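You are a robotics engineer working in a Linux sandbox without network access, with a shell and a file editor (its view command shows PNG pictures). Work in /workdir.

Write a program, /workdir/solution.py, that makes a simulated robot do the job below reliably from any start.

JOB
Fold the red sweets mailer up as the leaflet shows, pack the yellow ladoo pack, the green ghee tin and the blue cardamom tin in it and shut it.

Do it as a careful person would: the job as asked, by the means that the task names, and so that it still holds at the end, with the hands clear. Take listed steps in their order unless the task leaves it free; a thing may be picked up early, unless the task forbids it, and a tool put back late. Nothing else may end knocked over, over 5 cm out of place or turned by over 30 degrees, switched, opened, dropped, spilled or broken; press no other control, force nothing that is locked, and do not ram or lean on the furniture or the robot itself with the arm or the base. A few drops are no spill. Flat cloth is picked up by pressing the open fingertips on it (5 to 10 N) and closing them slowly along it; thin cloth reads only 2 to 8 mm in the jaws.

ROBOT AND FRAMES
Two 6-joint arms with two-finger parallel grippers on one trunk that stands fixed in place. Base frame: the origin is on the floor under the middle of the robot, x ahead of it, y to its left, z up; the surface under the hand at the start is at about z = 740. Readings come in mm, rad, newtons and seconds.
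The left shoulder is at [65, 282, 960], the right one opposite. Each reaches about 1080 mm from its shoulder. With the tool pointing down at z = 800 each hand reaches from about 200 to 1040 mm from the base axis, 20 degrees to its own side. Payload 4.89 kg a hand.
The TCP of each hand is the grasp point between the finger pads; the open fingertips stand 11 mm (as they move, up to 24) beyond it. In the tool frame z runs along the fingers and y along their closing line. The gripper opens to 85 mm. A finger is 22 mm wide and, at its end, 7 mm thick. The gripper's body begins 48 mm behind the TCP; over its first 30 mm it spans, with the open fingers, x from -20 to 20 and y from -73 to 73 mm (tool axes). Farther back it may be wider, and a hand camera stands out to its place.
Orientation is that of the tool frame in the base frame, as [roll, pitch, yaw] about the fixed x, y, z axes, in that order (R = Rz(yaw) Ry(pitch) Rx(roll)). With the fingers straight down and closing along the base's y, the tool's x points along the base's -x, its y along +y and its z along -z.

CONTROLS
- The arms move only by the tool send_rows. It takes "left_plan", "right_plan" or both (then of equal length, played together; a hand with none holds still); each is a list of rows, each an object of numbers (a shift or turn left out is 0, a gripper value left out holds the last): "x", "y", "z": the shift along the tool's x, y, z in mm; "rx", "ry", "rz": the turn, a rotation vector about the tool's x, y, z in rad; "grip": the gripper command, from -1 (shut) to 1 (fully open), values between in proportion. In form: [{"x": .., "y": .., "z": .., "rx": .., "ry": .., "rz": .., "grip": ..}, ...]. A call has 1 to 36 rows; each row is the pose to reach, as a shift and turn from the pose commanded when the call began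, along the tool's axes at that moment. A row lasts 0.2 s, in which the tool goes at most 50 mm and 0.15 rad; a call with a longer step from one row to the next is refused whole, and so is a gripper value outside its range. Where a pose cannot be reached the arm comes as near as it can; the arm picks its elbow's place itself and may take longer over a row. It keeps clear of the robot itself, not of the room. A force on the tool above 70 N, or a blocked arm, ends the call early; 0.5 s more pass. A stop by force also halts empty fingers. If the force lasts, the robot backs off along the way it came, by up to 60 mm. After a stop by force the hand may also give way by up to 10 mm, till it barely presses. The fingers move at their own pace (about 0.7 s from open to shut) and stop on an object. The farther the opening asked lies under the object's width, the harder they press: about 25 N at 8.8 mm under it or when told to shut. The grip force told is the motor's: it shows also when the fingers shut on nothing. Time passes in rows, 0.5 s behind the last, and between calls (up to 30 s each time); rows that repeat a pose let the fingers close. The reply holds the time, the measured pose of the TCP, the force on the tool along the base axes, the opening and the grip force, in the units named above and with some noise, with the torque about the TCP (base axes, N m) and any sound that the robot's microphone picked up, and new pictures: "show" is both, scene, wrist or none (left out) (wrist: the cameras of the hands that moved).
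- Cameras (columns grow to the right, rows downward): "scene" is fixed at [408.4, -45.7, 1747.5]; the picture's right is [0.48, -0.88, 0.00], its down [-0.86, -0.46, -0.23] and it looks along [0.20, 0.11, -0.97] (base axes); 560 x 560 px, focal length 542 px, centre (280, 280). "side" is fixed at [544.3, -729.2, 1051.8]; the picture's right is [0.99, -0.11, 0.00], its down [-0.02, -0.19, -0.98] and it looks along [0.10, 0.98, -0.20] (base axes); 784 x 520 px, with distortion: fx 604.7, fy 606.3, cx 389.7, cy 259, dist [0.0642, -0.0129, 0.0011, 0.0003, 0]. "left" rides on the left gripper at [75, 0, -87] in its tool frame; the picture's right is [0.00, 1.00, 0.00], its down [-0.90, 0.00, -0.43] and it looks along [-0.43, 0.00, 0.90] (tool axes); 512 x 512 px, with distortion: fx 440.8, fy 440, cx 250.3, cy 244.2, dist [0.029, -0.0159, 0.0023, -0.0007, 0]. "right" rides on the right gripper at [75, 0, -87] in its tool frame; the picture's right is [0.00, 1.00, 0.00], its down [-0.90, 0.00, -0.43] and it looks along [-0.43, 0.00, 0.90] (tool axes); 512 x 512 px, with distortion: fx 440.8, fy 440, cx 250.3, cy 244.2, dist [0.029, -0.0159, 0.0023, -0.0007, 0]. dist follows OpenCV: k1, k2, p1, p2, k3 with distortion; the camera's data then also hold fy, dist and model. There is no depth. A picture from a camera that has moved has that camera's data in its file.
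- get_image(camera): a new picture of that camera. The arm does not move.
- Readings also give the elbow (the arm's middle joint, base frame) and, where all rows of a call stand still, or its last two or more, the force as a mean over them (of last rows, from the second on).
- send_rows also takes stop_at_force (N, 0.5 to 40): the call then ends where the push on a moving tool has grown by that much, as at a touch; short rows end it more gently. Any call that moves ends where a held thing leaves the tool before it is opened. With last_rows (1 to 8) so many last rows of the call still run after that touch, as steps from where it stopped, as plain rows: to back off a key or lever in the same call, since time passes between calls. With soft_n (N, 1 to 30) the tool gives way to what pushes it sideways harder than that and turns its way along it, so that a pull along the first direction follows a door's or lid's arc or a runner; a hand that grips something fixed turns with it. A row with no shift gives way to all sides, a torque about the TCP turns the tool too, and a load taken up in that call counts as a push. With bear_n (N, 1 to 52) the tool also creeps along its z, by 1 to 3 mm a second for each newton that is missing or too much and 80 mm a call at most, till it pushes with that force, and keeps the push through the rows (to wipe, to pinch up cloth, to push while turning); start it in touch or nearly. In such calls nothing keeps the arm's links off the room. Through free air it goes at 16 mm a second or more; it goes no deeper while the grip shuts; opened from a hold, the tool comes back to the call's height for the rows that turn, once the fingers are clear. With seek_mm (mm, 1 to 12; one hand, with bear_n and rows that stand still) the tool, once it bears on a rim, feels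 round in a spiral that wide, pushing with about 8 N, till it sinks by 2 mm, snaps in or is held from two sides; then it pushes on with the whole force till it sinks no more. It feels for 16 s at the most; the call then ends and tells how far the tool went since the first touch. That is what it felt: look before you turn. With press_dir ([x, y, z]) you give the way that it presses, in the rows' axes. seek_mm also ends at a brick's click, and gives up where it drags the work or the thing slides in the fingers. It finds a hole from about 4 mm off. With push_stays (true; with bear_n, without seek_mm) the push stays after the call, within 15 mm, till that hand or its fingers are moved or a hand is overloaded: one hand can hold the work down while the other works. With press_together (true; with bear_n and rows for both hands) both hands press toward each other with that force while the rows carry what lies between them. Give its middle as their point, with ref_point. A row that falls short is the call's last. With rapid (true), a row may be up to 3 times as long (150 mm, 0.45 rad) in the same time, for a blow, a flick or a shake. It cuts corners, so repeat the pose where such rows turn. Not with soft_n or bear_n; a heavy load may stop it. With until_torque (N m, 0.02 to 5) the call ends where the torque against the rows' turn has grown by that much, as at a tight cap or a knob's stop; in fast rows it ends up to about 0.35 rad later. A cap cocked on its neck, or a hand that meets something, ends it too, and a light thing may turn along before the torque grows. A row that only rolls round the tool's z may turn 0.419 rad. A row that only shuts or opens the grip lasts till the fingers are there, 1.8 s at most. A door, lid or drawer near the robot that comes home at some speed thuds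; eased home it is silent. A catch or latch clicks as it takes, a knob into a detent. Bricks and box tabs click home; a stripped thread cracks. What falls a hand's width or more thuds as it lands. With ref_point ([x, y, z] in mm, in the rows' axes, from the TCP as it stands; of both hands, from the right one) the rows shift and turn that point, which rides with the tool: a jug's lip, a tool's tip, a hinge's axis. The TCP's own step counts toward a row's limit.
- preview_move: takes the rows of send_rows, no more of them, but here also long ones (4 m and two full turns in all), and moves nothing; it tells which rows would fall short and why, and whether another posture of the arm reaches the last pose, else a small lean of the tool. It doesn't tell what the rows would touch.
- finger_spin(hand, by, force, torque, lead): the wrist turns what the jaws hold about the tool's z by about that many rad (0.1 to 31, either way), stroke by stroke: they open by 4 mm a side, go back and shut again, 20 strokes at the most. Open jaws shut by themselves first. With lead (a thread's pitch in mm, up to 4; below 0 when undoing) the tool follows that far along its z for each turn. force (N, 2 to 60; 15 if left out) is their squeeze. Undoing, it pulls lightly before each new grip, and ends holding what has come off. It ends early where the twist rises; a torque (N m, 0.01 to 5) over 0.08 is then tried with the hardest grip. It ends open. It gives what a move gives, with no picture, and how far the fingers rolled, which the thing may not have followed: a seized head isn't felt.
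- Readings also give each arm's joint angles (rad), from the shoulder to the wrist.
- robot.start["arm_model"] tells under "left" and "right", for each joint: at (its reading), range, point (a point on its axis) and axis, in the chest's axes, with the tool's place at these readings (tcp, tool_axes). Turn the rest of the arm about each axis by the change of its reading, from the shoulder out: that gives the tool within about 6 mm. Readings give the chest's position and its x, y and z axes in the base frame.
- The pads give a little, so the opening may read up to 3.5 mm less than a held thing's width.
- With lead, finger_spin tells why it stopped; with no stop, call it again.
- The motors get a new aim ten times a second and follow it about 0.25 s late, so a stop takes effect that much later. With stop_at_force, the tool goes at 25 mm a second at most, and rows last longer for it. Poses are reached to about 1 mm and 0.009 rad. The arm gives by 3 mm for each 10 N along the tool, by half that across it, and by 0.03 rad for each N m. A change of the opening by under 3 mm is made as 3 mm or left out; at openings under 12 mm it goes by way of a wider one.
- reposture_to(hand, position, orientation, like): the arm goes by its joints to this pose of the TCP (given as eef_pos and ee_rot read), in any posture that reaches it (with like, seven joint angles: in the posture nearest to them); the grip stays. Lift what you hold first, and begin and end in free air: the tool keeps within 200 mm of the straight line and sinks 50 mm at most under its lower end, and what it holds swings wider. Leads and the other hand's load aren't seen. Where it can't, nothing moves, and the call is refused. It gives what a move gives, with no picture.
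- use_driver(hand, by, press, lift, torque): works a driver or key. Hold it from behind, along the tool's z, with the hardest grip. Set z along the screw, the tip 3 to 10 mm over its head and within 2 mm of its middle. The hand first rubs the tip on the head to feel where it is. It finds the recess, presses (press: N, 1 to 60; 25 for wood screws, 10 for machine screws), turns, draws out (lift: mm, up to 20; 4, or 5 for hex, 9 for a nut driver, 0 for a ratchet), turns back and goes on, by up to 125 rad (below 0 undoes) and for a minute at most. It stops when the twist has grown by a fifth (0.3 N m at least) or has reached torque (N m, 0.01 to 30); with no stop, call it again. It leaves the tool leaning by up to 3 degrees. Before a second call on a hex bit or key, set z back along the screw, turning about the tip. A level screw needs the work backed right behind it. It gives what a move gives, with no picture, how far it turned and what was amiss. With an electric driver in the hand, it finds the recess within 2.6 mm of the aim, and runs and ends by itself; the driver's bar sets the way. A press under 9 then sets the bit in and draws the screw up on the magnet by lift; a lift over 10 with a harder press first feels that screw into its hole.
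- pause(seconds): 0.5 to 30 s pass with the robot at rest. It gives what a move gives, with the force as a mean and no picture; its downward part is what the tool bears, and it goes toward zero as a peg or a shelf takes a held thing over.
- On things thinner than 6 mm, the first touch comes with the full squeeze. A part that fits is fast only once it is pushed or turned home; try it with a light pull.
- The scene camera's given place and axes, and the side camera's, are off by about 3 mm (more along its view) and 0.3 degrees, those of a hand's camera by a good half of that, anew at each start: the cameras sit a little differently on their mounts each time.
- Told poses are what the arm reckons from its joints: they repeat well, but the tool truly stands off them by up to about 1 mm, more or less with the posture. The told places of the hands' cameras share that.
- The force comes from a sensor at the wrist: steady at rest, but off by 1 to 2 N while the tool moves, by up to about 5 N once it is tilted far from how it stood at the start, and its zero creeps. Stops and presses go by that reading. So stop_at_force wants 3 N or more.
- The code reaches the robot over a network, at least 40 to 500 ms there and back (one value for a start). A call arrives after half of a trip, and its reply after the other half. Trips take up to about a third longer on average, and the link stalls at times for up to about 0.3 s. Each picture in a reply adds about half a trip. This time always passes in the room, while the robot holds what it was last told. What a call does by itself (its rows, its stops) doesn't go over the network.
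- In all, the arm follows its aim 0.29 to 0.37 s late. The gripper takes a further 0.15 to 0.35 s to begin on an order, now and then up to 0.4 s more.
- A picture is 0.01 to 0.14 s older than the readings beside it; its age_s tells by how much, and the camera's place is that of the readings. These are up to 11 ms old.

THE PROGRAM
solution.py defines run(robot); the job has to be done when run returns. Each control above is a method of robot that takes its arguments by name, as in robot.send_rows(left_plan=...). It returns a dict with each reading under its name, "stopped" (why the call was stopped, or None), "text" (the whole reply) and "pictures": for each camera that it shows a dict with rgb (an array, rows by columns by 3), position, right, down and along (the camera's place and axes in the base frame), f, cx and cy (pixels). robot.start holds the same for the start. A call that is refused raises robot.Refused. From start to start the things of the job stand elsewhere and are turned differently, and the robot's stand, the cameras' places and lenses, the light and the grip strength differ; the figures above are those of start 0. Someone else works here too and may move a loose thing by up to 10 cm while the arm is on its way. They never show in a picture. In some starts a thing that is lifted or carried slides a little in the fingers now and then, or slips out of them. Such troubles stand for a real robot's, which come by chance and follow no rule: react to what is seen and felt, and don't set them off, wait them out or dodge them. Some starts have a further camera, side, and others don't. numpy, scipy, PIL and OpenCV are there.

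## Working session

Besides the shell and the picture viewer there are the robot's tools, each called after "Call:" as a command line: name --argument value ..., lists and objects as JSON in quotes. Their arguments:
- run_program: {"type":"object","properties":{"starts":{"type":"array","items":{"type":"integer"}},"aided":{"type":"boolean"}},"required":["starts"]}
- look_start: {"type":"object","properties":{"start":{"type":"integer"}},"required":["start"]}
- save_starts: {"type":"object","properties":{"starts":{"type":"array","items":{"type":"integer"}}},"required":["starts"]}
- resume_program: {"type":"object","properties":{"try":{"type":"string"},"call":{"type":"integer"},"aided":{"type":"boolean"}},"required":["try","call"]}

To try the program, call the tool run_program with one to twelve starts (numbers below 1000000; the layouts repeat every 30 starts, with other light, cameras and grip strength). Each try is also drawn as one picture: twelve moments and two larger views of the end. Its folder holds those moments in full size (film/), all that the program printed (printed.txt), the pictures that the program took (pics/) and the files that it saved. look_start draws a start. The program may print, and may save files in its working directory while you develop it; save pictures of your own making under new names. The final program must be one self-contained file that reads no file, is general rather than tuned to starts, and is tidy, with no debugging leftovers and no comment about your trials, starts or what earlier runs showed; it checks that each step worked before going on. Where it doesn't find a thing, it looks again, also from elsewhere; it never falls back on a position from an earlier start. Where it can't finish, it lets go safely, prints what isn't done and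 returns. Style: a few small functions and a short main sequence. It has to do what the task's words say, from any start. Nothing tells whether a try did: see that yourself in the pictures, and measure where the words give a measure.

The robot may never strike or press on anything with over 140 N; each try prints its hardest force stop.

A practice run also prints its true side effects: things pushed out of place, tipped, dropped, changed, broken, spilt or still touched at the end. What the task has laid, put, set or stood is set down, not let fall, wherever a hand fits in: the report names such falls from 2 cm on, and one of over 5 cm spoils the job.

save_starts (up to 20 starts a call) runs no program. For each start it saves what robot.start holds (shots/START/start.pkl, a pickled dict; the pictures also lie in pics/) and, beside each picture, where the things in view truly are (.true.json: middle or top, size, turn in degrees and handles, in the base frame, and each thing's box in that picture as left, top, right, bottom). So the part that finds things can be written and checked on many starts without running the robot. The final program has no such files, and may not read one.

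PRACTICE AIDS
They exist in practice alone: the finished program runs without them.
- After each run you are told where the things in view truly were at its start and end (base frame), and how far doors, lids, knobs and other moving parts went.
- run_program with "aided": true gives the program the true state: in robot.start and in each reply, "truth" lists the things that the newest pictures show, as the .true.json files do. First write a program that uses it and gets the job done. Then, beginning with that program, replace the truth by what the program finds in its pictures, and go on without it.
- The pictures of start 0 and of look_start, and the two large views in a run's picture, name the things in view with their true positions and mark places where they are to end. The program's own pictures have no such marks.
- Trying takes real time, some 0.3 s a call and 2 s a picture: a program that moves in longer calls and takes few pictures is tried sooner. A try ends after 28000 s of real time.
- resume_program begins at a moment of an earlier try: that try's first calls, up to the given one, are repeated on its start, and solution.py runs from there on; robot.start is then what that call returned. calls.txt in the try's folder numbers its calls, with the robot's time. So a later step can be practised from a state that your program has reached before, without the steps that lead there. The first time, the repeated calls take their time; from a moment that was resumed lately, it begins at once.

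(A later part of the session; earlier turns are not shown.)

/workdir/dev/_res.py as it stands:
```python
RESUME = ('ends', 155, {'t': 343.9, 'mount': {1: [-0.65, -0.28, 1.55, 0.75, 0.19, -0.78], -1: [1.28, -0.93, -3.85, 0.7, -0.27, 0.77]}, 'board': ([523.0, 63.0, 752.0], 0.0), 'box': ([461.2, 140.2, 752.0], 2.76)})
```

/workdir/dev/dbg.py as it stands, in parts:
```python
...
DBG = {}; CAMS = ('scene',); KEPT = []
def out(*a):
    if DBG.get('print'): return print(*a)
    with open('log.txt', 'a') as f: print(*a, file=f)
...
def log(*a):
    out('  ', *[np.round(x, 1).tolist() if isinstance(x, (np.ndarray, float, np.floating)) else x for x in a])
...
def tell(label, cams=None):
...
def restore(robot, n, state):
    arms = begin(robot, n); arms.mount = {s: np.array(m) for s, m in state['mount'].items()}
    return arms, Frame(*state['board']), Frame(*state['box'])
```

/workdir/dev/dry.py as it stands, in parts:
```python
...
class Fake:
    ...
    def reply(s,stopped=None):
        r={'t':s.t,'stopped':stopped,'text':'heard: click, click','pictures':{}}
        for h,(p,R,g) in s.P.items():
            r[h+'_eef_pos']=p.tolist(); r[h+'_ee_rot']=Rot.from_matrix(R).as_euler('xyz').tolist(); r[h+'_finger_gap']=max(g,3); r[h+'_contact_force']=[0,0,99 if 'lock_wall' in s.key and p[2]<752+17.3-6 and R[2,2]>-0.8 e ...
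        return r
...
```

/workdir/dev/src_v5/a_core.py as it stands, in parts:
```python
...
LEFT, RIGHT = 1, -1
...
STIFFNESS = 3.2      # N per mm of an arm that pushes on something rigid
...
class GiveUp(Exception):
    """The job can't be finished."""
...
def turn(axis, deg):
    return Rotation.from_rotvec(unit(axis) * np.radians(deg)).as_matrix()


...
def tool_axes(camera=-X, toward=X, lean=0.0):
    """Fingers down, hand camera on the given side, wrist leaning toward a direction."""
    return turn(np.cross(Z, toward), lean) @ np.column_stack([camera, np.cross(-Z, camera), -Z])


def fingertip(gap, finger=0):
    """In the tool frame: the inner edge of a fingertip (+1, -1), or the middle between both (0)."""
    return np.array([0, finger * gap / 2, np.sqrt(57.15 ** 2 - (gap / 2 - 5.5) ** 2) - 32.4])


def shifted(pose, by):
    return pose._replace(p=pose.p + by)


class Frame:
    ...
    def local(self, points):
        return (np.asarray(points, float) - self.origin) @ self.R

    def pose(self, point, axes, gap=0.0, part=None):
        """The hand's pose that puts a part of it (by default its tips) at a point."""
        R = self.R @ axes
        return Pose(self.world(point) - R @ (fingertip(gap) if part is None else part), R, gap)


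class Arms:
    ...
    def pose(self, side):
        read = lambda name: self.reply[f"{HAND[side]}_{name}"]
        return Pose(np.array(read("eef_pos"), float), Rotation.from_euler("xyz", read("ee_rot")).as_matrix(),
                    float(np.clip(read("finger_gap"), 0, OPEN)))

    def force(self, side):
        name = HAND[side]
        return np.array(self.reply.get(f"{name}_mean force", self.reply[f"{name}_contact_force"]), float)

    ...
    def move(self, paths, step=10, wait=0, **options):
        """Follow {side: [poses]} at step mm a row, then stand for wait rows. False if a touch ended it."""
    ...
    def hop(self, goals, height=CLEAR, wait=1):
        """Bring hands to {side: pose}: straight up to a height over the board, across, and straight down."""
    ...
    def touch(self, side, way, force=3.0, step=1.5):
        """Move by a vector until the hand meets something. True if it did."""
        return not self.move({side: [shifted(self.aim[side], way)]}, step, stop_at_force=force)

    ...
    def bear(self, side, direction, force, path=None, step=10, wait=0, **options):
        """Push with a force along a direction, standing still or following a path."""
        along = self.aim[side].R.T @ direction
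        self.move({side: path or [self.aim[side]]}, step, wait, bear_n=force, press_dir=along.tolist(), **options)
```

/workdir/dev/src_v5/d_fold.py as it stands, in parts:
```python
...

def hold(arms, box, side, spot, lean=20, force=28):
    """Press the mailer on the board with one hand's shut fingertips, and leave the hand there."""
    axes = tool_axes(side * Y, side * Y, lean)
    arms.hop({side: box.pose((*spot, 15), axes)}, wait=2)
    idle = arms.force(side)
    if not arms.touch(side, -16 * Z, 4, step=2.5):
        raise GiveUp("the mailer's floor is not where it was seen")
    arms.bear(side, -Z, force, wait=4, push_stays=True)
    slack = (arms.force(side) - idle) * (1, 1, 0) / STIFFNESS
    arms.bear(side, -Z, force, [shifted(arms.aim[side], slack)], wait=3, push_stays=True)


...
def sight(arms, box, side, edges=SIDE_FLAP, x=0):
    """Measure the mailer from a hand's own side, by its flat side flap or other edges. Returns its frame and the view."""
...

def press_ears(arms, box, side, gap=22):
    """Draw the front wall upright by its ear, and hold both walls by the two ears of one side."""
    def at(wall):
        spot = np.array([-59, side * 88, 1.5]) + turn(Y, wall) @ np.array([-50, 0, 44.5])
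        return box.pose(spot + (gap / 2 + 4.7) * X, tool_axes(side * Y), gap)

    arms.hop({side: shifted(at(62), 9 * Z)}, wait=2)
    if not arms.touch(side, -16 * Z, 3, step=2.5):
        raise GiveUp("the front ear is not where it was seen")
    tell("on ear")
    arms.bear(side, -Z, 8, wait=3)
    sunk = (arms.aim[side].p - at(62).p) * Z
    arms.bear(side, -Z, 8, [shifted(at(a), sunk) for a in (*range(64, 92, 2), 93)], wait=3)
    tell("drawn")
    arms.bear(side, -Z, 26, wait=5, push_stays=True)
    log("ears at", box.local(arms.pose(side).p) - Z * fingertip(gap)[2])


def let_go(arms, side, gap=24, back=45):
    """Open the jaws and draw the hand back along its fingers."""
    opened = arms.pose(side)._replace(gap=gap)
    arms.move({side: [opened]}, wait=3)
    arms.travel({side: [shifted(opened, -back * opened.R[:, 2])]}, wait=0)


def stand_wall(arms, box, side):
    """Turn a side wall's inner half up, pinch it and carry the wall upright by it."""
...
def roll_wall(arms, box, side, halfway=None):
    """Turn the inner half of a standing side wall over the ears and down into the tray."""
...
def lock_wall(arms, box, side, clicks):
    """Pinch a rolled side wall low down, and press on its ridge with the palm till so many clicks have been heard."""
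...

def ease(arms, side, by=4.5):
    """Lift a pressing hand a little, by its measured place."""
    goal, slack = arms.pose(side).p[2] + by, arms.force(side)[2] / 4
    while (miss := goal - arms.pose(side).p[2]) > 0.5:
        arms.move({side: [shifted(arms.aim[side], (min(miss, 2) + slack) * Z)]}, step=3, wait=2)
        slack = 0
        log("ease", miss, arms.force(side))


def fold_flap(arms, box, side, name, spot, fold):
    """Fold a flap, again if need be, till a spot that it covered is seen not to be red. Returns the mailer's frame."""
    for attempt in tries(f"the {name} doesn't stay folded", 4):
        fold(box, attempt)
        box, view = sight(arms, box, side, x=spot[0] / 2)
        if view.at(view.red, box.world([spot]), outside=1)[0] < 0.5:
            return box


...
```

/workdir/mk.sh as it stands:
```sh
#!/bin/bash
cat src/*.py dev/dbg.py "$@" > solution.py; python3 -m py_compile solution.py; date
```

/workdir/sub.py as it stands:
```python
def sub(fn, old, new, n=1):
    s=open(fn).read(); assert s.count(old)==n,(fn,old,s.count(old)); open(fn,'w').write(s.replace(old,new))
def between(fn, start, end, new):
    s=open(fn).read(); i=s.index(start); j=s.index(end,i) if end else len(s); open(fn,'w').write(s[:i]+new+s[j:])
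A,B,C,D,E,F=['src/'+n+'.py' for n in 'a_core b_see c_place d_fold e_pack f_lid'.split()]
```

Call:
resume_program --try "060_start65" --call 155 --aided true

```text
start 65: the program ran to its end; ended at 403 s after 33 calls; force stops 0; side effects: mailer left inner is still touched; mailer right front ear is still touched; mailer right back ear is still touched; mailer left side is still touched; picture: runs/061_start65/film.png
truly, at the start (base frame, mm): red sweets mailer middle [439.0, 138.0, 753.0], turned -90.0 degrees; yellow ladoo pack middle [607.0, -160.0, 770.0], turned 36.0 degrees; red sweets mailer inside top [443.0, 138.0, 755.0], turned -90.0 degrees; green ghee tin middle [496.0, -148.0, 770.0], turned 122.0 degrees; blue cardamom tin middle [432.0, -302.0, 759.0], turned 179.0 degrees; red sweets mailer left back ear middle [527.0, 255.0, 753.0], turned to 0.0 degrees (shut 90.0, open 0.0); red sweets mailer left outer wall middle [438.0, 263.0, 753.0], turned to 0.0 degrees (shut 90.0, open 0.0); red sweets mailer left wall top middle [437.0, 298.0, 753.0], turned to -0.0 degrees (shut 90.0, open 0.0); red sweets mailer back wall middle [529.0, 139.0, 753.0], turned to -0.0 degrees (shut 90.0, open 0.0); red sweets mailer left lid wing middle [618.0, 245.0, 753.0], turned to 0.0 degrees (shut 90.0, open 0.0); red sweets mailer left inner wall middle [437.0, 332.0, 753.0], turned to -0.0 degrees (shut 90.0, open 0.0); red sweets mailer lid middle [618.0, 139.0, 753.0], turned to 0.0 degrees (shut 90.0, open 0.0); red sweets mailer left front ear middle [348.0, 253.0, 753.0], turned to -0.0 degrees (shut 90.0, open 0.0); pale packing board middle [522.0, 64.0, 746.0], turned -90.0 degrees; red sweets mailer front wall middle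 [348.0, 137.0, 753.0], turned to 0.0 degrees (shut 90.0, open 0.0); red sweets mailer right back ear middle [529.0, 22.0, 753.0], turned to 0.0 degrees (shut 90.0, open 0.0)
truly, at the end (base frame, mm): red sweets mailer middle [464.0, 141.0, 753.0], turned -87.0 degrees; yellow ladoo pack middle [607.0, -160.0, 770.0], turned 36.0 degrees; red sweets mailer inside top [468.0, 141.0, 755.0], turned -87.0 degrees; green ghee tin middle [494.0, -221.0, 770.0], turned 122.0 degrees; blue cardamom tin middle [432.0, -302.0, 759.0], turned 179.0 degrees; red sweets mailer left inner wall middle [460.0, 210.0, 798.0], turned to 106.1 degrees (shut 90.0, open 0.0); red sweets mailer left outer wall middle [459.0, 233.0, 785.0], turned to 91.2 degrees (shut 90.0, open 0.0); red sweets mailer left back ear middle [500.0, 231.0, 789.0], turned to 93.7 degrees (shut 90.0, open 0.0); red sweets mailer right back ear middle [509.0, 53.0, 789.0], turned to 91.0 degrees (shut 90.0, open 0.0); red sweets mailer left wall top middle [459.0, 231.0, 819.0], turned to 34.7 degrees (shut 90.0, open 0.0); red sweets mailer right front ear middle [427.0, 51.0, 789.0], turned to 94.9 degrees (shut 90.0, open 0.0); red sweets mailer left front ear middle [419.0, 227.0, 789.0], turned to 93.7 degrees (shut 90.0, open 0.0); red sweets mailer right outer wall middle [470.0, 16.0, 754.0], turned to 0.4 degrees (shut 90.0, open 0.0); pale packing board middle [523.0, 64.0, 746.0], turned -90.0 degrees; red sweets mailer right wall top middle [471.0, -19.0, 754.0], turned to -0.0 degrees (shut 90.0, open 0.0); red sweets mailer back wall middle [530.0, 144.0, 784.0], turned to 76.2 degrees (shut 90.0, open 0.0)
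truly, parts that move: red sweets mailer left back ear turns from 90 (shut) to 0 (open) degrees: 0 at the start, 0 to 170.3 on the way, 93.7 at the end; red sweets mailer left outer wall turns from 90 (shut) to 0 (open) degrees: 0 at the start, 0 to 91.8 on the way, 91.2 at the end; red sweets mailer left wall top turns from 90 (shut) to 0 (open) degrees: -0 at the start, -0 to 34.7 on the way, 34.7 at the end; red sweets mailer back wall turns from 90 (shut) to 0 (open) degrees: -0 at the start, -0 to 92.3 on the way, 76.2 at the end; red sweets mailer left lid wing turns from 90 (shut) to 0 (open) degrees: 0 at the start, 0 to 0 on the way, 0 at the end; red sweets mailer left inner wall turns from 90 (shut) to 0 (open) degrees: -0 at the start, -0 to 106.1 on the way, 106.1 at the end; red sweets mailer lid turns from 90 (shut) to 0 (open) degrees: 0 at the start, -46.4 to 0 on the way, -21.4 at the end; red sweets mailer left front ear turns from 90 (shut) to 0 (open) degrees: -0 at the start, -6.2 to 172 on the way, 93.7 at the end
```

```bash
cd /workdir; cut -c1-200 runs/061_start65/log.txt; ls runs/061_start65/pics | tail -12 | tr '\n' ' '
```

```text
   loosen 6.3 [0.2, -3.1, -0.4]
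[162] lifted: M[463,140,753] y-87.0 t0 bw=92.2 lbe=88.7 liw=30.3 lwt=18.7 rbe=92.7 rfe=96.4 | L[-1,5,3] R[0,-2,25]
[165] loose: M[463,140,753] y-87.0 t0 bw=92.3 fw=92.3 liw=11.0 lwt=4.9 rbe=92.8 rfe=96.5 | L[-1,-2,-1] R[0,-2,25]
   gap 3.2
[168] pinched: M[463,141,754] y-87.0 t0 bw=92.3 lbe=88.7 liw=32.3 low=14.2 lwt=18.2 rbe=92.9 rfe=96.6 | L[0,-5,-1] R[0,-1,25]
[170] 87: M[463,140,754] y-87.0 t0 lbe=89.3 lfe=96.7 liw=8.6 low=88.3 lwt=4.5 rbe=91.7 rfe=95.5 | L[-1,0,-1] R[0,0,17]
[174] stood: M[464,141,753] y-87.0 t0 bw=77.7 fw=80.0 liw=15.2 lwt=7.2 rbe=91.7 rfe=95.4 | L[0,-1,-1] R[0,0,18]
[177] 70: M[464,141,753] y-87.0 t0 lbe=96.7 lfe=98.3 liw=38.8 low=91.6 lwt=25.2 rbe=91.7 rfe=95.4 | L[0,-1,2] R[0,0,19]
   ease 4.5 [0.4, 0.4, 9.5]
   ease 1.7 [0.7, 0.3, 8.4]
   ease 0.8 [1.0, 0.3, 7.9]
[183] eased: M[464,140,753] y-87.0 t0 lbe=96.0 lfe=96.7 liw=38.8 low=91.8 lwt=25.3 rbe=91.2 rfe=95.0 | L[-1,-1,2] R[1,0,8]
[185] low: M[464,141,753] y-87.0 t0 bw=75.8 lbe=93.8 lfe=93.8 liw=105.5 low=91.2 lwt=34.7 rbe=91.0 rfe=94.9 | L[-1,-1,8] R[1,0,7]
[188] low: M[464,141,753] y-87.0 t0 bw=76.1 lbe=93.7 lfe=93.7 liw=106.0 low=91.2 lwt=34.7 rbe=91.0 rfe=94.9 | L[-1,-1,8] R[1,0,7]
219_left.json 219_left.png 220_right.json 220_right.png 222_scene.json 222_scene.png 223_scene.json 223_scene.png 224_left.json 224_left.png 225_right.json 225_right.png 
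```

```bash
cd /workdir && for d in runs/060_start* runs/058_start{37,41,58} runs/054_start{7,11,21,28}; do echo $d $(grep "ears at" $d/log.txt) $(grep -A6 "ears at" $d/log.txt | grep -o "[fb]w=[0-9]*\|r[bf]e=[0-9]*" | head -4) '|' $(sed -n '/CKPT ends/,$p' $d/log.txt | grep -m3 "pinched:\|87:\|70:" | sed 's/.*| //') $(sed -n '/CKPT ends/,$p' $d/log.txt | grep -m1 "low:" | sed 's/.*| //'); done; python3 - <<'EOF'
import cv2,glob,numpy as np
fs=sorted(glob.glob('runs/061_start65/pics/*_right.png'))[-2:]+sorted(glob.glob('runs/061_start65/pics/*_left.png'))[-1:]
cv2.imwrite('v/a.png',np.hstack([cv2.imread(f) for f in fs])); print(fs)
EOF
```

```text
runs/060_start61 ears at [4.2, -86.9, 41.5] bw=92 fw=92 rbe=90 rfe=94 | L[0,-2,-1] R[0,0,25] L[1,0,-1] R[0,0,26] L[2,2,2] R[-1,1,26] L[0,0,1] R[0,0,7]
runs/060_start63 ears at [4.5, -87.6, 41.6] bw=92 fw=92 rbe=90 rfe=96 | L[0,-3,1] R[-1,0,26] L[0,3,0] R[-1,0,26] L[-1,1,3] R[-1,1,26] L[0,2,4] R[-1,0,6]
runs/060_start65 ears at [4.5, -87.5, 40.7] bw=92 fw=92 rbe=92 rfe=96 | L[0,-5,-1] R[0,-1,25] L[-1,1,0] R[0,1,22] L[0,-2,2] R[0,1,17] L[-1,0,8] R[0,0,8]
runs/060_start70 ears at [4.1, -86.8, 42.6] bw=92 fw=92 rbe=90 rfe=96 | L[0,-4,-2] R[-1,-1,25] L[-2,2,-1] R[-1,0,25] L[-1,1,1] R[-1,0,26] L[1,-1,0] R[0,0,7]
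runs/060_start74 ears at [5.3, -86.9, 40.8] bw=92 fw=92 rbe=90 rfe=98 | L[0,-2,-1] R[0,0,26] L[0,1,0] R[0,1,26] L[0,1,2] R[0,2,25] L[-4,2,4] R[-1,1,7]
runs/060_start75 ears at [4.9, -87.7, 41.3] bw=92 fw=92 rbe=90 rfe=94 | L[1,-6,0] R[-1,-1,26] L[0,2,0] R[-1,0,26] L[1,0,3] R[-1,0,26] L[0,2,5] R[0,0,7]
runs/060_start81 ears at [4.6, -87.1, 40.9] bw=92 fw=92 rbe=91 rfe=96 | L[1,-5,-1] R[0,-1,25] L[2,1,-1] R[0,-1,25] L[0,0,2] R[-1,2,25] L[0,1,4] R[0,0,6]
runs/060_start89 ears at [4.3, -87.4, 42.9] bw=92 fw=92 rbe=90 rfe=96 | L[0,-4,0] R[-1,-2,27] L[1,2,-1] R[-1,-1,27] L[1,0,2] R[-1,1,26] L[1,0,2] R[-1,-1,6]
runs/058_start37 ears at [5.2, -87.2, 41.3] bw=92 rbe=90 rfe=95 bw=92 | L[0,-4,1] R[0,-1,26] L[-1,2,0] R[0,-1,26] L[1,0,3] R[0,0,25] L[-1,4,6] R[-1,0,8]
runs/058_start41 ears at [4.5, -87.2, 41.4] bw=92 rbe=91 rfe=96 bw=92 | L[2,-2,0] R[-1,0,25] L[0,1,1] R[-1,0,26] L[1,1,2] R[-2,0,26] L[0,2,4] R[0,0,5]
runs/058_start58 ears at [4.6, -87.1, 41.4] bw=92 rbe=93 rfe=98 bw=92 | L[2,-5,0] R[-1,0,26] L[0,0,-2] R[0,-1,26] L[2,-1,2] R[0,0,25] L[0,2,3] R[1,0,6]
runs/054_start7 ears at [4.8, -86.9, 41.0] bw=92 rbe=94 rfe=99 bw=92 | L[3,-2,-1] R[0,1,25] L[1,1,-2] R[-1,0,26] L[0,1,1] R[-1,2,25] L[0,0,2] R[0,1,6]
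runs/054_start11 ears at [4.7, -87.4, 41.7] bw=91 rbe=90 rfe=98 bw=91 | L[-1,-5,2] R[-2,-1,25] L[-2,0,-1] R[-1,-1,26] L[0,1,4] R[-1,-1,25] L[-1,0,3] R[0,-1,6]
runs/054_start21 ears at [4.5, -87.3, 42.2] bw=92 rbe=93 rfe=97 bw=92 | L[0,-2,0] R[-1,0,25] L[1,2,1] R[-1,0,26] L[0,2,2] R[-1,1,26] L[-1,1,2] R[0,0,7]
runs/054_start28 ears at [5.1, -86.8, 41.8] bw=91 rbe=92 rfe=97 bw=91 | L[1,-5,1] R[-1,0,26] L[1,2,0] R[-1,0,26] L[2,1,3] R[-1,1,26] L[0,0,3] R[0,0,6]
['runs/061_start65/pics/220_right.png', 'runs/061_start65/pics/225_right.png', 'runs/061_start65/pics/224_left.png']
```

View /workdir/v/a.png

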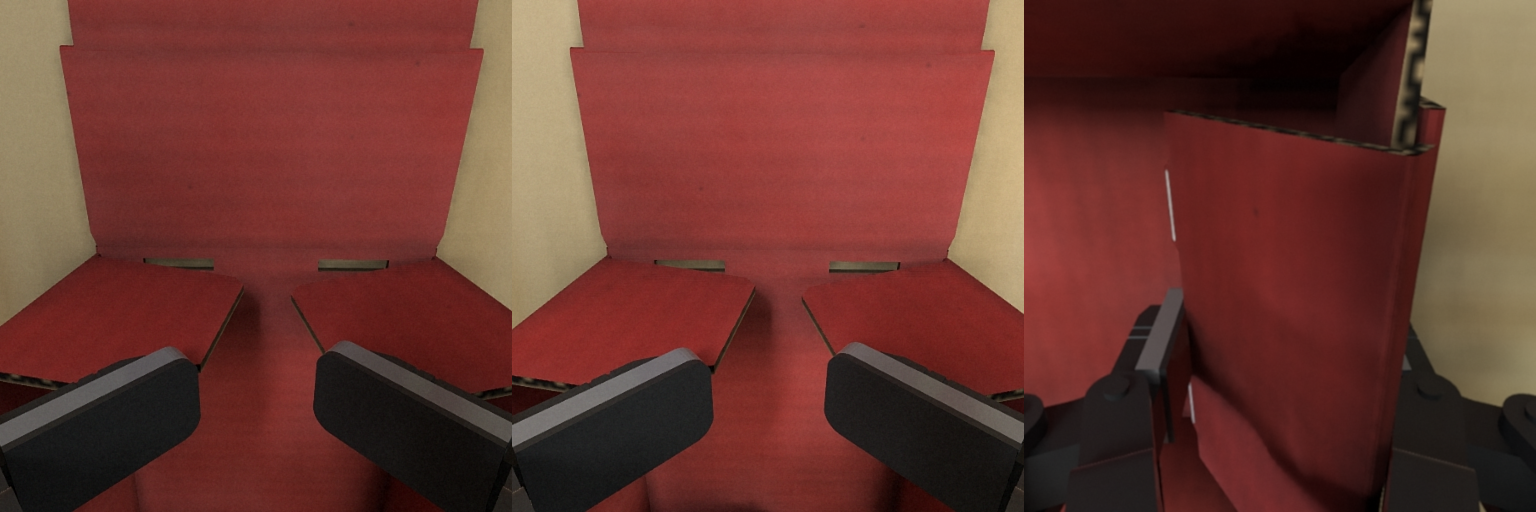

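```bash
cd /workdir && grep -n "\[145\]" runs/060_start65/log.txt | cut -c1-150; cat > dev/t2.py <<'EOF'


def state(arms, box, label):
    tell(label, ('scene', 'right'))
    out('       R', np.round(box.local(arms.pose(RIGHT).p), 1), 'gap', round(arms.pose(RIGHT).gap, 1), 't', round(arms.reply['t']))


def run(robot):
    arms, board, box = restore(robot, 145, {'mount': {1: [-0.65, -0.28, 1.55, 0.75, 0.19, -0.78], -1: [1.28, -0.93, -3.85, 0.7, -0.27, 0.77]}, 'board': ([523.0, 63.0, 752.0], 0.0), 'box': (BOX[:2] + [752.0], BOX[2])})
    arms.aim[LEFT] = arms.aim[LEFT]._replace(gap=0.0)
    DBG['only'] = ('fw', 'bw', 'lfe', 'lbe', 'low', 'lwt', 'liw', 'rfe', 'rbe'); DBG['digits'] = 1
    try:
        press_ears(arms, box, RIGHT); state(arms, box, 'pressed')
        let_go(arms, LEFT); state(arms, box, 'let go')
        for k in range(4):
            arms.reply = arms.robot.pause(seconds=15); state(arms, box, 'wait')
    except GiveUp as why:
        print(why)
EOF
echo "BOX = [$(grep '\[145\] Frame' runs/060_start65/log.txt | sed 's/.*Frame((\([0-9.]*\),\([0-9.]*\),752),\([-0-9.]*\)).*/\1, \2, \3/')]" > dev/_res.py; cat dev/_res.py; ./mk.sh dev/t2.py dev/_res.py
```

```text
90:   [145] sees M[463,141,753] y-87.0 t0 bw=92 fw=63 lbe=89 lfe=97 lid=-22
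92:   [145] Frame((462.9,140.5,752),3.06) error -0.1 -0.5 0.1
BOX = [462.9, 140.5, 3.06]
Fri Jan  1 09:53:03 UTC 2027
```

Call:
resume_program --try "060_start65" --call 145 --aided true

```text
start 65: the program ran to its end; ended at 408 s after 25 calls; force stops 0; side effects: mailer right front ear is still touched; mailer lid is still touched; mailer right back ear is still touched; picture: runs/062_start65/film.png
truly, at the start (base frame, mm): red sweets mailer middle [439.0, 138.0, 753.0], turned -90.0 degrees; yellow ladoo pack middle [607.0, -160.0, 770.0], turned 36.0 degrees; red sweets mailer inside top [443.0, 138.0, 755.0], turned -90.0 degrees; green ghee tin middle [496.0, -148.0, 770.0], turned 122.0 degrees; blue cardamom tin middle [432.0, -302.0, 759.0], turned 179.0 degrees; red sweets mailer left back ear middle [527.0, 255.0, 753.0], turned to 0.0 degrees (shut 90.0, open 0.0); red sweets mailer left outer wall middle [438.0, 263.0, 753.0], turned to 0.0 degrees (shut 90.0, open 0.0); red sweets mailer left wall top middle [437.0, 298.0, 753.0], turned to -0.0 degrees (shut 90.0, open 0.0); red sweets mailer back wall middle [529.0, 139.0, 753.0], turned to -0.0 degrees (shut 90.0, open 0.0); red sweets mailer left lid wing middle [618.0, 245.0, 753.0], turned to 0.0 degrees (shut 90.0, open 0.0); red sweets mailer left inner wall middle [437.0, 332.0, 753.0], turned to -0.0 degrees (shut 90.0, open 0.0); red sweets mailer lid middle [618.0, 139.0, 753.0], turned to 0.0 degrees (shut 90.0, open 0.0); red sweets mailer left front ear middle [348.0, 253.0, 753.0], turned to -0.0 degrees (shut 90.0, open 0.0); pale packing board middle [522.0, 64.0, 746.0], turned -90.0 degrees; red sweets mailer front wall middle [348.0, 137.0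, 753.0], turned to 0.0 degrees (shut 90.0, open 0.0); red sweets mailer right back ear middle [529.0, 22.0, 753.0], turned to 0.0 degrees (shut 90.0, open 0.0)
truly, at the end (base frame, mm): red sweets mailer middle [463.0, 140.0, 753.0], turned -87.0 degrees; yellow ladoo pack middle [607.0, -160.0, 770.0], turned 36.0 degrees; red sweets mailer inside top [467.0, 141.0, 755.0], turned -87.0 degrees; green ghee tin middle [494.0, -221.0, 770.0], turned 122.0 degrees; blue cardamom tin middle [432.0, -302.0, 759.0], turned 179.0 degrees; red sweets mailer right back ear middle [507.0, 53.0, 788.0], turned to 91.1 degrees (shut 90.0, open 0.0); red sweets mailer right front ear middle [429.0, 51.0, 788.0], turned to 96.2 degrees (shut 90.0, open 0.0); red sweets mailer left front ear middle [420.0, 225.0, 788.0], turned to 96.7 degrees (shut 90.0, open 0.0); red sweets mailer left back ear middle [498.0, 233.0, 788.0], turned to 88.7 degrees (shut 90.0, open 0.0); red sweets mailer right outer wall middle [470.0, 15.0, 754.0], turned to 0.3 degrees (shut 90.0, open 0.0); pale packing board middle [523.0, 64.0, 746.0], turned -90.0 degrees; red sweets mailer left outer wall middle [457.0, 265.0, 753.0], turned to 0.0 degrees (shut 90.0, open 0.0); red sweets mailer right wall top middle [471.0, -19.0, 754.0], turned to -0.0 degrees (shut 90.0, open 0.0); red sweets mailer left wall top middle [455.0, 300.0, 753.0], turned to -0.0 degrees (shut 90.0, open 0.0); red sweets mailer back wall middle [529.0, 144.0, 784.0], turned to 78.0 degrees (shut 90.0, open 0.0); red sweets mailer front wall middle [399.0, 137.0, 784.0], turned to 79.3 degrees (shut 90.0, open 0.0)
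truly, parts that move: red sweets mailer left back ear turns from 90 (shut) to 0 (open) degrees: 0 at the start, 0 to 170.3 on the way, 88.7 at the end; red sweets mailer left outer wall turns from 90 (shut) to 0 (open) degrees: 0 at the start, 0 to 0 on the way, 0 at the end; red sweets mailer left wall top turns from 90 (shut) to 0 (open) degrees: -0 at the start, -0 to -0 on the way, -0 at the end; red sweets mailer back wall turns from 90 (shut) to 0 (open) degrees: -0 at the start, -0 to 92.3 on the way, 78 at the end; red sweets mailer left lid wing turns from 90 (shut) to 0 (open) degrees: 0 at the start, 0 to 0 on the way, 0 at the end; red sweets mailer left inner wall turns from 90 (shut) to 0 (open) degrees: -0 at the start, -0 to -0 on the way, -0 at the end; red sweets mailer lid turns from 90 (shut) to 0 (open) degrees: 0 at the start, -46.4 to 0 on the way, -21.5 at the end; red sweets mailer left front ear turns from 90 (shut) to 0 (open) degrees: -0 at the start, -6.2 to 172 on the way, 96.7 at the end
```

```bash
cd /workdir; cut -c1-200 runs/062_start65/log.txt; python3 - <<'EOF'
import cv2,glob,numpy as np
fs=sorted(glob.glob('runs/062_start65/pics/*_right.png')); fs=[fs[-6],fs[-1]]
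cv2.imwrite('v/a.png',np.hstack([cv2.imread(f)[180:] for f in fs])); print(fs)
EOF
```

```text
[148] on ear: M[463,140,754] y-87.0 t0 bw=91.7 lbe=88.6 lfe=96.7 rbe=90.7 rfe=97.5 | L[-1,-1,1] R[1,-1,0]
[151] drawn: M[463,140,753] y-87.0 t0 bw=91.8 lbe=88.6 lfe=96.7 rbe=91.1 rfe=97.1 | L[0,-1,1] R[0,-1,8]
   ears at [4.4, -86.8, 42.0]
[154] pressed: M[463,140,754] y-87.0 t0 bw=92.3 lbe=88.7 lfe=96.7 rbe=91.9 rfe=97.0 | L[-1,-1,0] R[0,-1,18]
       R [  4.4 -86.8  66.5] gap 27.2 t 335
[158] let go: M[463,140,753] y-87.0 t0 lbe=88.7 lfe=96.7 rbe=92.0 rfe=97.1 | L[-1,-2,1] R[0,-2,27]
       R [  5.5 -86.6  65.1] gap 28.0 t 339
[161] wait: M[463,140,753] y-87.0 t0 lbe=88.7 lfe=96.7 rbe=91.9 rfe=97.1 | L[0,-2,1] R[0,0,25]
       R [  5.2 -86.8  64.2] gap 31.2 t 356
[164] wait: M[463,140,753] y-87.0 t0 bw=78.0 fw=79.3 lbe=88.7 lfe=96.7 rbe=91.1 rfe=96.2 | L[0,-2,1] R[0,0,17]
       R [  4.3 -87.1  50.4] gap 85.0 t 372
[167] wait: M[463,140,753] y-87.0 t0 bw=78.0 fw=79.3 lbe=88.7 lfe=96.7 rbe=91.1 rfe=96.2 | L[0,-2,1] R[0,0,14]
       R [  4.3 -87.2  50.4] gap 85.0 t 389
[170] wait: M[463,140,753] y-87.0 t0 bw=78.0 fw=79.3 lbe=88.7 lfe=96.7 rbe=91.1 rfe=96.2 | L[0,-2,1] R[0,0,14]
       R [  4.2 -87.3  50.4] gap 85.0 t 406
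['runs/062_start65/pics/189_right.png', 'runs/062_start65/pics/205_right.png']
```

View /workdir/v/a.png

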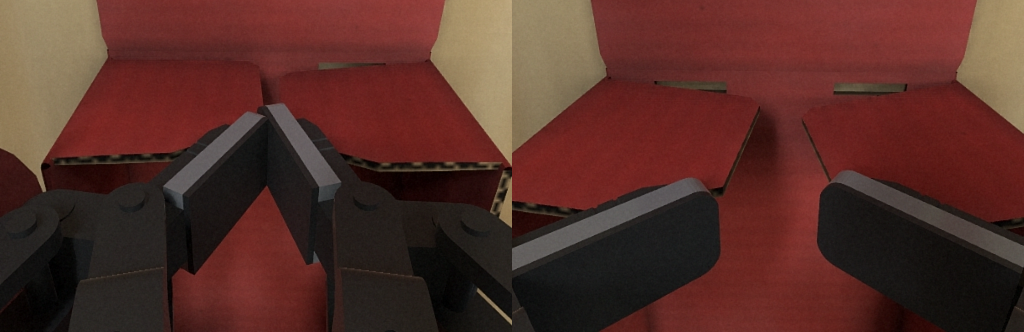

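```bash
cd /workdir; cat > p_.py <<'EOF'
from sub import *
between(D, "def press_ears(", "def let_go(", '''def press_ears(arms, box, side):
    """Draw the front wall upright by its ear, and hold both walls with the shut fingertips in the notch between two ears."""
    def at(wall):
        return box.pose(np.array([-54.3, side * 88, 1.5]) + turn(Y, wall) @ np.array([-48, 0, 47]), tool_axes(side * Y))

    arms.hop({side: shifted(at(62), 9 * Z)}, wait=2)
    if not arms.touch(side, -16 * Z, 3, step=2.5):
        raise GiveUp("the front ear is not where it was seen")
    tell("on ear")
    arms.bear(side, -Z, 8, wait=3)
    sunk = (arms.aim[side].p - at(62).p) * Z
    log("sunk", sunk)
    notch = box.pose((0, side * 88, 44), tool_axes(side * Y))
    arms.bear(side, -Z, 8, [shifted(pose, sunk) for pose in [at(a) for a in range(64, 93, 2)] + [notch]], step=3, wait=3)
    tell("drawn")
    arms.bear(side, -Z, 26, wait=5, push_stays=True)
    log("ears at", box.local(arms.pose(side).p) - Z * fingertip(0)[2])


''')
sub('dev/t2.py', """        for k in range(4):
            arms.reply = arms.robot.pause(seconds=15); state(arms, box, 'wait')
""", """        for k in range(2):
            arms.reply = arms.robot.pause(seconds=15); state(arms, box, 'wait')
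        arms.move({RIGHT: [shifted(arms.aim[RIGHT], 4 * Z)]}, step=3, wait=2); state(arms, box, 'up 4')
        for k in range(9):
            arms.move({RIGHT: [shifted(arms.aim[RIGHT], 1 * Z)]}, step=3, wait=2); state(arms, box, 'up')
""")
sub('dev/t2.py', "    tell(label, ('scene', 'right'))", "    tell(label, ('scene', 'right', 'left'))")
sub('dev/t2.py', "('fw', 'bw', 'lfe', 'lbe', 'low', 'lwt', 'liw', 'rfe', 'rbe')", "('fw', 'bw', 'low', 'lwt', 'liw', 'rfe', 'rbe')")
sub('dev/t2.py', "let_go(arms, LEFT); state", "let_go(arms, LEFT); sight(arms, box, LEFT); state")
EOF
python3 p_.py; ./mk.sh dev/t2.py dev/_res.py
```

```text
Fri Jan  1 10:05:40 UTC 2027
```

Call:
resume_program --try "060_start65" --call 145 --aided true

```text
start 65: the program ran to its end; ended at 416 s after 66 calls; force stops 0; side effects: mailer right front ear is still touched; mailer right back ear is still touched; picture: runs/063_start65/film.png
truly, at the start (base frame, mm): red sweets mailer middle [439.0, 138.0, 753.0], turned -90.0 degrees; yellow ladoo pack middle [607.0, -160.0, 770.0], turned 36.0 degrees; red sweets mailer inside top [443.0, 138.0, 755.0], turned -90.0 degrees; green ghee tin middle [496.0, -148.0, 770.0], turned 122.0 degrees; blue cardamom tin middle [432.0, -302.0, 759.0], turned 179.0 degrees; red sweets mailer left back ear middle [527.0, 255.0, 753.0], turned to 0.0 degrees (shut 90.0, open 0.0); red sweets mailer left outer wall middle [438.0, 263.0, 753.0], turned to 0.0 degrees (shut 90.0, open 0.0); red sweets mailer left wall top middle [437.0, 298.0, 753.0], turned to -0.0 degrees (shut 90.0, open 0.0); red sweets mailer back wall middle [529.0, 139.0, 753.0], turned to -0.0 degrees (shut 90.0, open 0.0); red sweets mailer left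 lid wing middle [618.0, 245.0, 753.0], turned to 0.0 degrees (shut 90.0, open 0.0); red sweets mailer left inner wall middle [437.0, 332.0, 753.0], turned to -0.0 degrees (shut 90.0, open 0.0); red sweets mailer lid middle [618.0, 139.0, 753.0], turned to 0.0 degrees (shut 90.0, open 0.0); red sweets mailer left front ear middle [348.0, 253.0, 753.0], turned to -0.0 degrees (shut 90.0, open 0.0); pale packing board middle [522.0, 64.0, 746.0], turned -90.0 degrees; red sweets mailer front wall middle [348.0, 137.0, 753.0], turned to 0.0 degrees (shut 90.0, open 0.0); red sweets mailer right back ear middle [529.0, 22.0, 753.0], turned to 0.0 degrees (shut 90.0, open 0.0)
truly, at the end (base frame, mm): red sweets mailer middle [462.0, 140.0, 753.0], turned -87.0 degrees; yellow ladoo pack middle [607.0, -160.0, 770.0], turned 36.0 degrees; red sweets mailer inside top [466.0, 141.0, 755.0], turned -87.0 degrees; green ghee tin middle [494.0, -221.0, 770.0], turned 122.0 degrees; blue cardamom tin middle [432.0, -302.0, 759.0], turned 179.0 degrees; red sweets mailer right front ear middle [434.0, 52.0, 784.0], turned to 95.7 degrees (shut 90.0, open 0.0); red sweets mailer right back ear middle [503.0, 53.0, 787.0], turned to 90.0 degrees (shut 90.0, open 0.0); red sweets mailer right outer wall middle [469.0, 16.0, 754.0], turned to 0.0 degrees (shut 90.0, open 0.0); pale packing board middle [523.0, 64.0, 746.0], turned -90.0 degrees; red sweets mailer right wall top middle [471.0, -19.0, 754.0], turned to 0.0 degrees (shut 90.0, open 0.0); red sweets mailer right lid wing middle [561.0, 40.0, 868.0], turned to 0.0 degrees (shut 90.0, open 0.0); red sweets mailer front wall middle [403.0, 137.0, 785.0], turned to 89.8 degrees (shut 90.0, open 0.0); red sweets mailer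 back wall middle [525.0, 144.0, 785.0], turned to 83.3 degrees (shut 90.0, open 0.0); red sweets mailer right inner wall middle [472.0, -53.0, 754.0], turned to -0.0 degrees (shut 90.0, open 0.0); red sweets mailer lid middle [555.0, 145.0, 867.0], turned to -20.4 degrees (shut 90.0, open 0.0); red sweets mailer left lid wing middle [550.0, 250.0, 868.0], turned to 0.0 degrees (shut 90.0, open 0.0)
truly, parts that move: red sweets mailer left back ear turns from 90 (shut) to 0 (open) degrees: 0 at the start, 0 to 89 on the way, 88.7 at the end; red sweets mailer left outer wall turns from 90 (shut) to 0 (open) degrees: 0 at the start, 0 to 0 on the way, 0 at the end; red sweets mailer left wall top turns from 90 (shut) to 0 (open) degrees: -0 at the start, -0 to -0 on the way, -0 at the end; red sweets mailer back wall turns from 90 (shut) to 0 (open) degrees: -0 at the start, -0 to 92.3 on the way, 83.3 at the end; red sweets mailer left lid wing turns from 90 (shut) to 0 (open) degrees: 0 at the start, 0 to 0 on the way, 0 at the end; red sweets mailer left inner wall turns from 90 (shut) to 0 (open) degrees: -0 at the start, -0 to -0 on the way, -0 at the end; red sweets mailer lid turns from 90 (shut) to 0 (open) degrees: 0 at the start, -21.5 to 0 on the way, -20.4 at the end; red sweets mailer left front ear turns from 90 (shut) to 0 (open) degrees: -0 at the start, -0 to 96.7 on the way, 96.7 at the end
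```

```bash
cd /workdir; cut -c1-200 runs/063_start65/log.txt | sed 's/M\[[0-9,]*\] y[-0-9.]* t0//; s/L\[[-0-9,]*\]//' | paste - - | sed 's/  */ /g'
```

```text
[148] on ear: bw=91.7 fw=64.0 rbe=90.7 rfe=97.5 | R[0,0,1]	 sunk [0.0, 0.0, -1.0]
[151] drawn: bw=91.8 rbe=90.7 rfe=96.7 | R[0,-1,6]	 ears at [-0.4, -88.0, 43.2]
[155] pressed: bw=92.1 rbe=91.0 rfe=96.7 | R[-4,-2,22]	 R [ -0.4 -88. 67.7] gap 0.0 t 335
 fit 98.7 [41.9, 34.1]	 [160] Frame((460.5,140.3,752),2.62) error -2.5 -0.7 -0.4
[163] let go: bw=92.3 fw=92.3 rbe=91.3 rfe=97.0 | R[-2,-2,25]	 R [ -0.5 -87.7 67.5] gap 0.0 t 346
[167] wait: bw=92.3 fw=92.3 rbe=91.5 rfe=97.3 | R[-1,-1,25]	 R [ -0.4 -87.4 67.4] gap 0.0 t 364
[171] wait: bw=92.3 fw=92.3 rbe=91.6 rfe=97.4 | R[-1,-1,25]	 R [ -0.3 -87.3 67.4] gap 0.0 t 382
[175] up 4: bw=92.1 fw=92.3 rbe=91.5 rfe=97.2 | R[0,2,16]	 R [ -0.1 -87.4 67.7] gap 0.0 t 385
[179] up: bw=92.0 fw=92.3 rbe=91.5 rfe=97.2 | R[0,-1,16]	 R [ -0.1 -87.4 67.7] gap 0.0 t 389
[183] up: bw=91.9 fw=92.2 rbe=91.6 rfe=97.3 | R[0,0,14]	 R [ -0.1 -87.3 67.9] gap 0.0 t 392
[187] up: bw=91.8 fw=92.1 rbe=91.1 rfe=96.8 | R[1,0,12]	 R [ 0. -87.9 68.2] gap 0.0 t 395
[191] up: bw=91.7 fw=91.9 rbe=91.1 rfe=96.8 | R[1,0,10]	 R [ 0. -87.9 68.5] gap 0.0 t 398
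[195] up: bw=91.6 fw=91.8 rbe=90.9 rfe=96.6 | R[1,0,8]	 R [ -0.2 -88. 68.6] gap 0.0 t 401
[199] up: bw=91.6 fw=91.7 rbe=90.6 rfe=96.3 | R[2,0,7]	 R [ -0.2 -88.2 68.6] gap 0.0 t 405
[203] up: bw=91.4 fw=91.6 rbe=90.5 rfe=96.2 | R[2,0,5]	 R [ -0.3 -88.4 69. ] gap 0.0 t 408
[207] up: bw=89.8 fw=90.9 rbe=89.9 rfe=95.6 | R[2,0,4]	 R [ -0.6 -88.8 69.9] gap 0.0 t 411
[211] up: bw=83.3 fw=89.8 rbe=90.0 rfe=95.7 | R[0,-1,4]	 R [ -1.1 -88.6 70.6] gap 0.0 t 414
```

```bash
cd /workdir && grep -h "70:\|low:" runs/058_start{37,41,58}/log.txt | head -12 | sed 's/M\[[0-9,]*\] y[-0-9.]* t0//' | grep -v "row=" | cut -c1-140; cat > p_.py <<'EOF'
from sub import *
sub(D, '''def hold(arms, box, side, spot, lean=20, force=28):''', '''def keep_pressing(arms, side, force, idle):
    """Leave a hand pressing down with a force, and with none sideways."""
    arms.bear(side, -Z, force, wait=4, push_stays=True)
    slack = (arms.force(side) - idle) * (1, 1, 0) / STIFFNESS
    arms.bear(side, -Z, force, [shifted(arms.aim[side], slack)], wait=3, push_stays=True)


def hold(arms, box, side, spot, lean=20, force=28):''')
sub(D, '''was seen")
    arms.bear(side, -Z, force, wait=4, push_stays=True)
    slack = (arms.force(side) - idle) * (1, 1, 0) / STIFFNESS
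    arms.bear(side, -Z, force, [shifted(arms.aim[side], slack)], wait=3, push_stays=True)
''', '''was seen")
    keep_pressing(arms, side, force, idle)
''')
sub(D, '''    arms.hop({side: shifted(at(62), 9 * Z)}, wait=2)
''', '''    arms.hop({side: shifted(at(62), 9 * Z)}, wait=2)
    idle = arms.force(side)
''')
sub(D, '''    arms.bear(side, -Z, 26, wait=5, push_stays=True)
''', '''    keep_pressing(arms, side, 26, idle)
''')
between(D, "def ease(", "def fold_flap(", '''def ease(arms, side, force=8):
    """Lower a pressing hand's force, but lift it hardly at all."""
    limit = arms.pose(side).p[2] + 1.5
    while (excess := arms.force(side)[2] - force) > 0.5 and arms.pose(side).p[2] < limit:
        arms.move({side: [shifted(arms.aim[side], max(0.5, excess / 2.6) * Z)]}, step=3, wait=2)
        log("ease", arms.pose(side).p[2] - limit + 1.5, arms.force(side))


''')
between('dev/t2.py', "        for k in range(2):", "    except", """        box = sight(arms, box, LEFT)[0]; clicks = arms.clicks
        stand_wall(arms, box, LEFT); state(arms, box, 'stood')
        roll_wall(arms, box, LEFT, lambda: (ease(arms, RIGHT), state(arms, box, 'eased'))); state(arms, box, 'low')
        lock_wall(arms, box, LEFT, clicks + 2); state(arms, box, 'locked')
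""")
sub('dev/t2.py', "let_go(arms, LEFT); sight(arms, box, LEFT); state", "let_go(arms, LEFT); state")
EOF
python3 p_.py; ./mk.sh dev/t2.py dev/_res.py
```

```text
[222] 70:  lbe=90 lfe=97 liw=40 low=90 lwt=26 rbe=91 rfe=95 | L[1,0,3] R[0,0,25]
[228] low:  bw=89 lbe=90 lfe=90 liw=49 low=90 lwt=99 rbe=90 rfe=95 | L[-1,4,6] R[-1,0,8]
[429] 70:  llw=88 lid=68 rlw=88 tf=119 l[4,-5]g[-8,48]c[-6,-52] | L[3,-1,1] R[-1,1,3]
[207] 70:  lbe=90 lfe=97 liw=39 low=90 lwt=26 rbe=91 rfe=97 | L[1,1,2] R[-2,0,26]
[216] low:  bw=85 lbe=93 lfe=93 liw=54 low=91 lwt=92 rbe=91 rfe=96 | L[0,2,4] R[0,0,5]
[420] 70:  llw=88 lid=69 rlw=88 tf=117 l[1,-3]g[-9,49]c[-9,-53] | L[4,1,-1] R[-1,0,3]
[220] 70:  lbe=90 lfe=99 liw=38 low=90 lwt=26 rbe=93 rfe=98 | L[2,-1,2] R[0,0,25]
[227] low:  bw=89 lbe=90 lfe=91 liw=47 low=90 lwt=99 rbe=91 rfe=96 | L[0,2,3] R[1,0,6]
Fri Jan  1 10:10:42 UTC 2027
```

Call:
resume_program --try "060_start65" --call 145 --aided true

```text
start 65: the program ran to its end; ended at 437 s after 71 calls; force stops 0; side effects: mailer right front ear is still touched; picture: runs/064_start65/film.png
truly, at the start (base frame, mm): red sweets mailer middle [439.0, 138.0, 753.0], turned -90.0 degrees; yellow ladoo pack middle [607.0, -160.0, 770.0], turned 36.0 degrees; red sweets mailer inside top [443.0, 138.0, 755.0], turned -90.0 degrees; green ghee tin middle [496.0, -148.0, 770.0], turned 122.0 degrees; blue cardamom tin middle [432.0, -302.0, 759.0], turned 179.0 degrees; red sweets mailer left back ear middle [527.0, 255.0, 753.0], turned to 0.0 degrees (shut 90.0, open 0.0); red sweets mailer left outer wall middle [438.0, 263.0, 753.0], turned to 0.0 degrees (shut 90.0, open 0.0); red sweets mailer left wall top middle [437.0, 298.0, 753.0], turned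 to -0.0 degrees (shut 90.0, open 0.0); red sweets mailer back wall middle [529.0, 139.0, 753.0], turned to -0.0 degrees (shut 90.0, open 0.0); red sweets mailer left lid wing middle [618.0, 245.0, 753.0], turned to 0.0 degrees (shut 90.0, open 0.0); red sweets mailer left inner wall middle [437.0, 332.0, 753.0], turned to -0.0 degrees (shut 90.0, open 0.0); red sweets mailer lid middle [618.0, 139.0, 753.0], turned to 0.0 degrees (shut 90.0, open 0.0); red sweets mailer left front ear middle [348.0, 253.0, 753.0], turned to -0.0 degrees (shut 90.0, open 0.0); pale packing board middle [522.0, 64.0, 746.0], turned -90.0 degrees; red sweets mailer front wall middle [348.0, 137.0, 753.0], turned to 0.0 degrees (shut 90.0, open 0.0); red sweets mailer right back ear middle [529.0, 22.0, 753.0], turned to 0.0 degrees (shut 90.0, open 0.0)
truly, at the end (base frame, mm): red sweets mailer middle [465.0, 139.0, 753.0], turned -89.0 degrees; yellow ladoo pack middle [607.0, -160.0, 770.0], turned 36.0 degrees; red sweets mailer inside top [469.0, 139.0, 755.0], turned -89.0 degrees; green ghee tin middle [494.0, -221.0, 770.0], turned 122.0 degrees; blue cardamom tin middle [432.0, -302.0, 759.0], turned 179.0 degrees; red sweets mailer left wall top middle [464.0, 229.0, 817.0], turned to 87.5 degrees (shut 90.0, open 0.0); red sweets mailer right front ear middle [434.0, 51.0, 783.0], turned to 94.5 degrees (shut 90.0, open 0.0); red sweets mailer right back ear middle [501.0, 49.0, 785.0], turned to 88.6 degrees (shut 90.0, open 0.0); red sweets mailer left inner wall middle [464.0, 226.0, 786.0], turned to 91.8 degrees (shut 90.0, open 0.0); red sweets mailer left outer wall middle [464.0, 233.0, 785.0], turned to 89.6 degrees (shut 90.0, open 0.0); red sweets mailer left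 back ear middle [499.0, 230.0, 785.0], turned to 89.8 degrees (shut 90.0, open 0.0); red sweets mailer left front ear middle [432.0, 229.0, 783.0], turned to 90.0 degrees (shut 90.0, open 0.0); red sweets mailer right outer wall middle [467.0, 14.0, 754.0], turned to 0.6 degrees (shut 90.0, open 0.0); red sweets mailer left lid wing middle [550.0, 246.0, 869.0], turned to 0.0 degrees (shut 90.0, open 0.0); pale packing board middle [523.0, 63.0, 746.0], turned -90.0 degrees; red sweets mailer right wall top middle [467.0, -21.0, 754.0], turned to 0.0 degrees (shut 90.0, open 0.0)
truly, parts that move: red sweets mailer left back ear turns from 90 (shut) to 0 (open) degrees: 0 at the start, 0 to 90.1 on the way, 89.8 at the end; red sweets mailer left outer wall turns from 90 (shut) to 0 (open) degrees: 0 at the start, 0 to 90.5 on the way, 89.6 at the end; red sweets mailer left wall top turns from 90 (shut) to 0 (open) degrees: -0 at the start, -0 to 87.6 on the way, 87.5 at the end; red sweets mailer back wall turns from 90 (shut) to 0 (open) degrees: -0 at the start, -0 to 92.2 on the way, 91.2 at the end; red sweets mailer left lid wing turns from 90 (shut) to 0 (open) degrees: 0 at the start, 0 to 0 on the way, 0 at the end; red sweets mailer left inner wall turns from 90 (shut) to 0 (open) degrees: -0 at the start, -0 to 126.4 on the way, 91.8 at the end; red sweets mailer lid turns from 90 (shut) to 0 (open) degrees: 0 at the start, -21.5 to 0 on the way, -21.5 at the end; red sweets mailer left front ear turns from 90 (shut) to 0 (open) degrees: -0 at the start, -0 to 96.7 on the way, 90 at the end
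```

```bash
cd /workdir; cut -c1-200 runs/064_start65/log.txt | sed 's/M\[[0-9,]*\] y[-0-9.]* t0//; s/r[bf]e=[0-9.]*//g' | sed 's/  */ /g'
```

```text
[148] on ear: bw=91.6 fw=63.9 | L[-1,-1,1] R[1,0,1]
 sunk [0.0, 0.0, -1.3]
[151] drawn: bw=91.6 | L[-1,-2,1] R[0,-1,6]
 ears at [-0.9, -88.5, 43.2]
[156] pressed: bw=92.0 | L[-1,-1,-1] R[-2,0,26]
 R [ -0.9 -88.5 67.7] gap 0.0 t 337
[161] let go: | L[0,-2,0] R[0,0,26]
 R [ -0.9 -88.5 67.6] gap 0.0 t 342
 fit 98.7 [41.9, 34.1]
 [164] Frame((461.0,140.4,752),2.69) error -2.0 0.4 -0.3
 loosen 5.2 [0.5, -3.2, -1.5]
[173] lifted: liw=32.2 lwt=16.8 | L[0,5,3] R[-1,-1,27]
[176] loose: bw=92.1 fw=92.3 liw=12.1 lwt=3.3 | L[-1,-2,-1] R[-2,-1,27]
 gap 3.2
[179] pinched: liw=34.8 low=13.6 lwt=16.7 | L[0,-5,-2] R[-1,0,27]
[181] 87: liw=9.8 low=88.9 lwt=3.1 | L[2,1,-1] R[1,0,25]
[187] stood: bw=92.2 fw=92.3 liw=16.6 lwt=5.7 | L[-1,-1,-1] R[0,0,27]
 R [ 2. -88.5 67.4] gap 0.0 t 390
[190] 70: liw=42.0 low=90.4 lwt=22.8 | L[0,0,1] R[0,0,27]
 ease 0.7 [3.2, 1.6, 12.5]
 ease 1.1 [3.5, 0.4, 9.6]
 ease 1.2 [3.8, 0.6, 8.7]
 ease 1.6 [4.1, 0.6, 6.9]
[197] eased: liw=42.0 low=90.4 lwt=23.0 | L[-2,-1,1] R[4,1,7]
 R [ 1.8 -89. 69. ] gap 0.0 t 406
[199] low: bw=91.2 liw=100.3 low=90.1 lwt=43.6 | L[-1,0,3] R[2,0,8]
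[202] low: bw=91.2 liw=100.4 low=90.2 lwt=43.4 | L[-1,0,3] R[2,0,8]
 R [ 1.4 -89.4 69.1] gap 0.0 t 411
 msg[203]: stopped in row 20 (left hand): the held thing left the tool; the commanded pose is now the measured one
 ridge 3.7 33.5 15.8 -2
[208] pressed: liw=113.0 low=90.1 lwt=66.9 | L[-2,0,34] R[1,-1,2]
 msg[209]: heard: click, click
 ridge 1.6 33.7 11.9 0
[211] pressed: liw=92.8 low=90.4 lwt=87.6 | L[-1,4,34] R[1,-1,2]
[213] let go: liw=91.8 low=89.6 lwt=87.5 | L[-1,-1,0] R[0,-1,2]
[216] locked: liw=91.8 low=89.6 lwt=87.5 | L[-1,-1,0] R[0,-1,2]
 R [ 0.6 -89.2 69.7] gap 0.0 t 435
```

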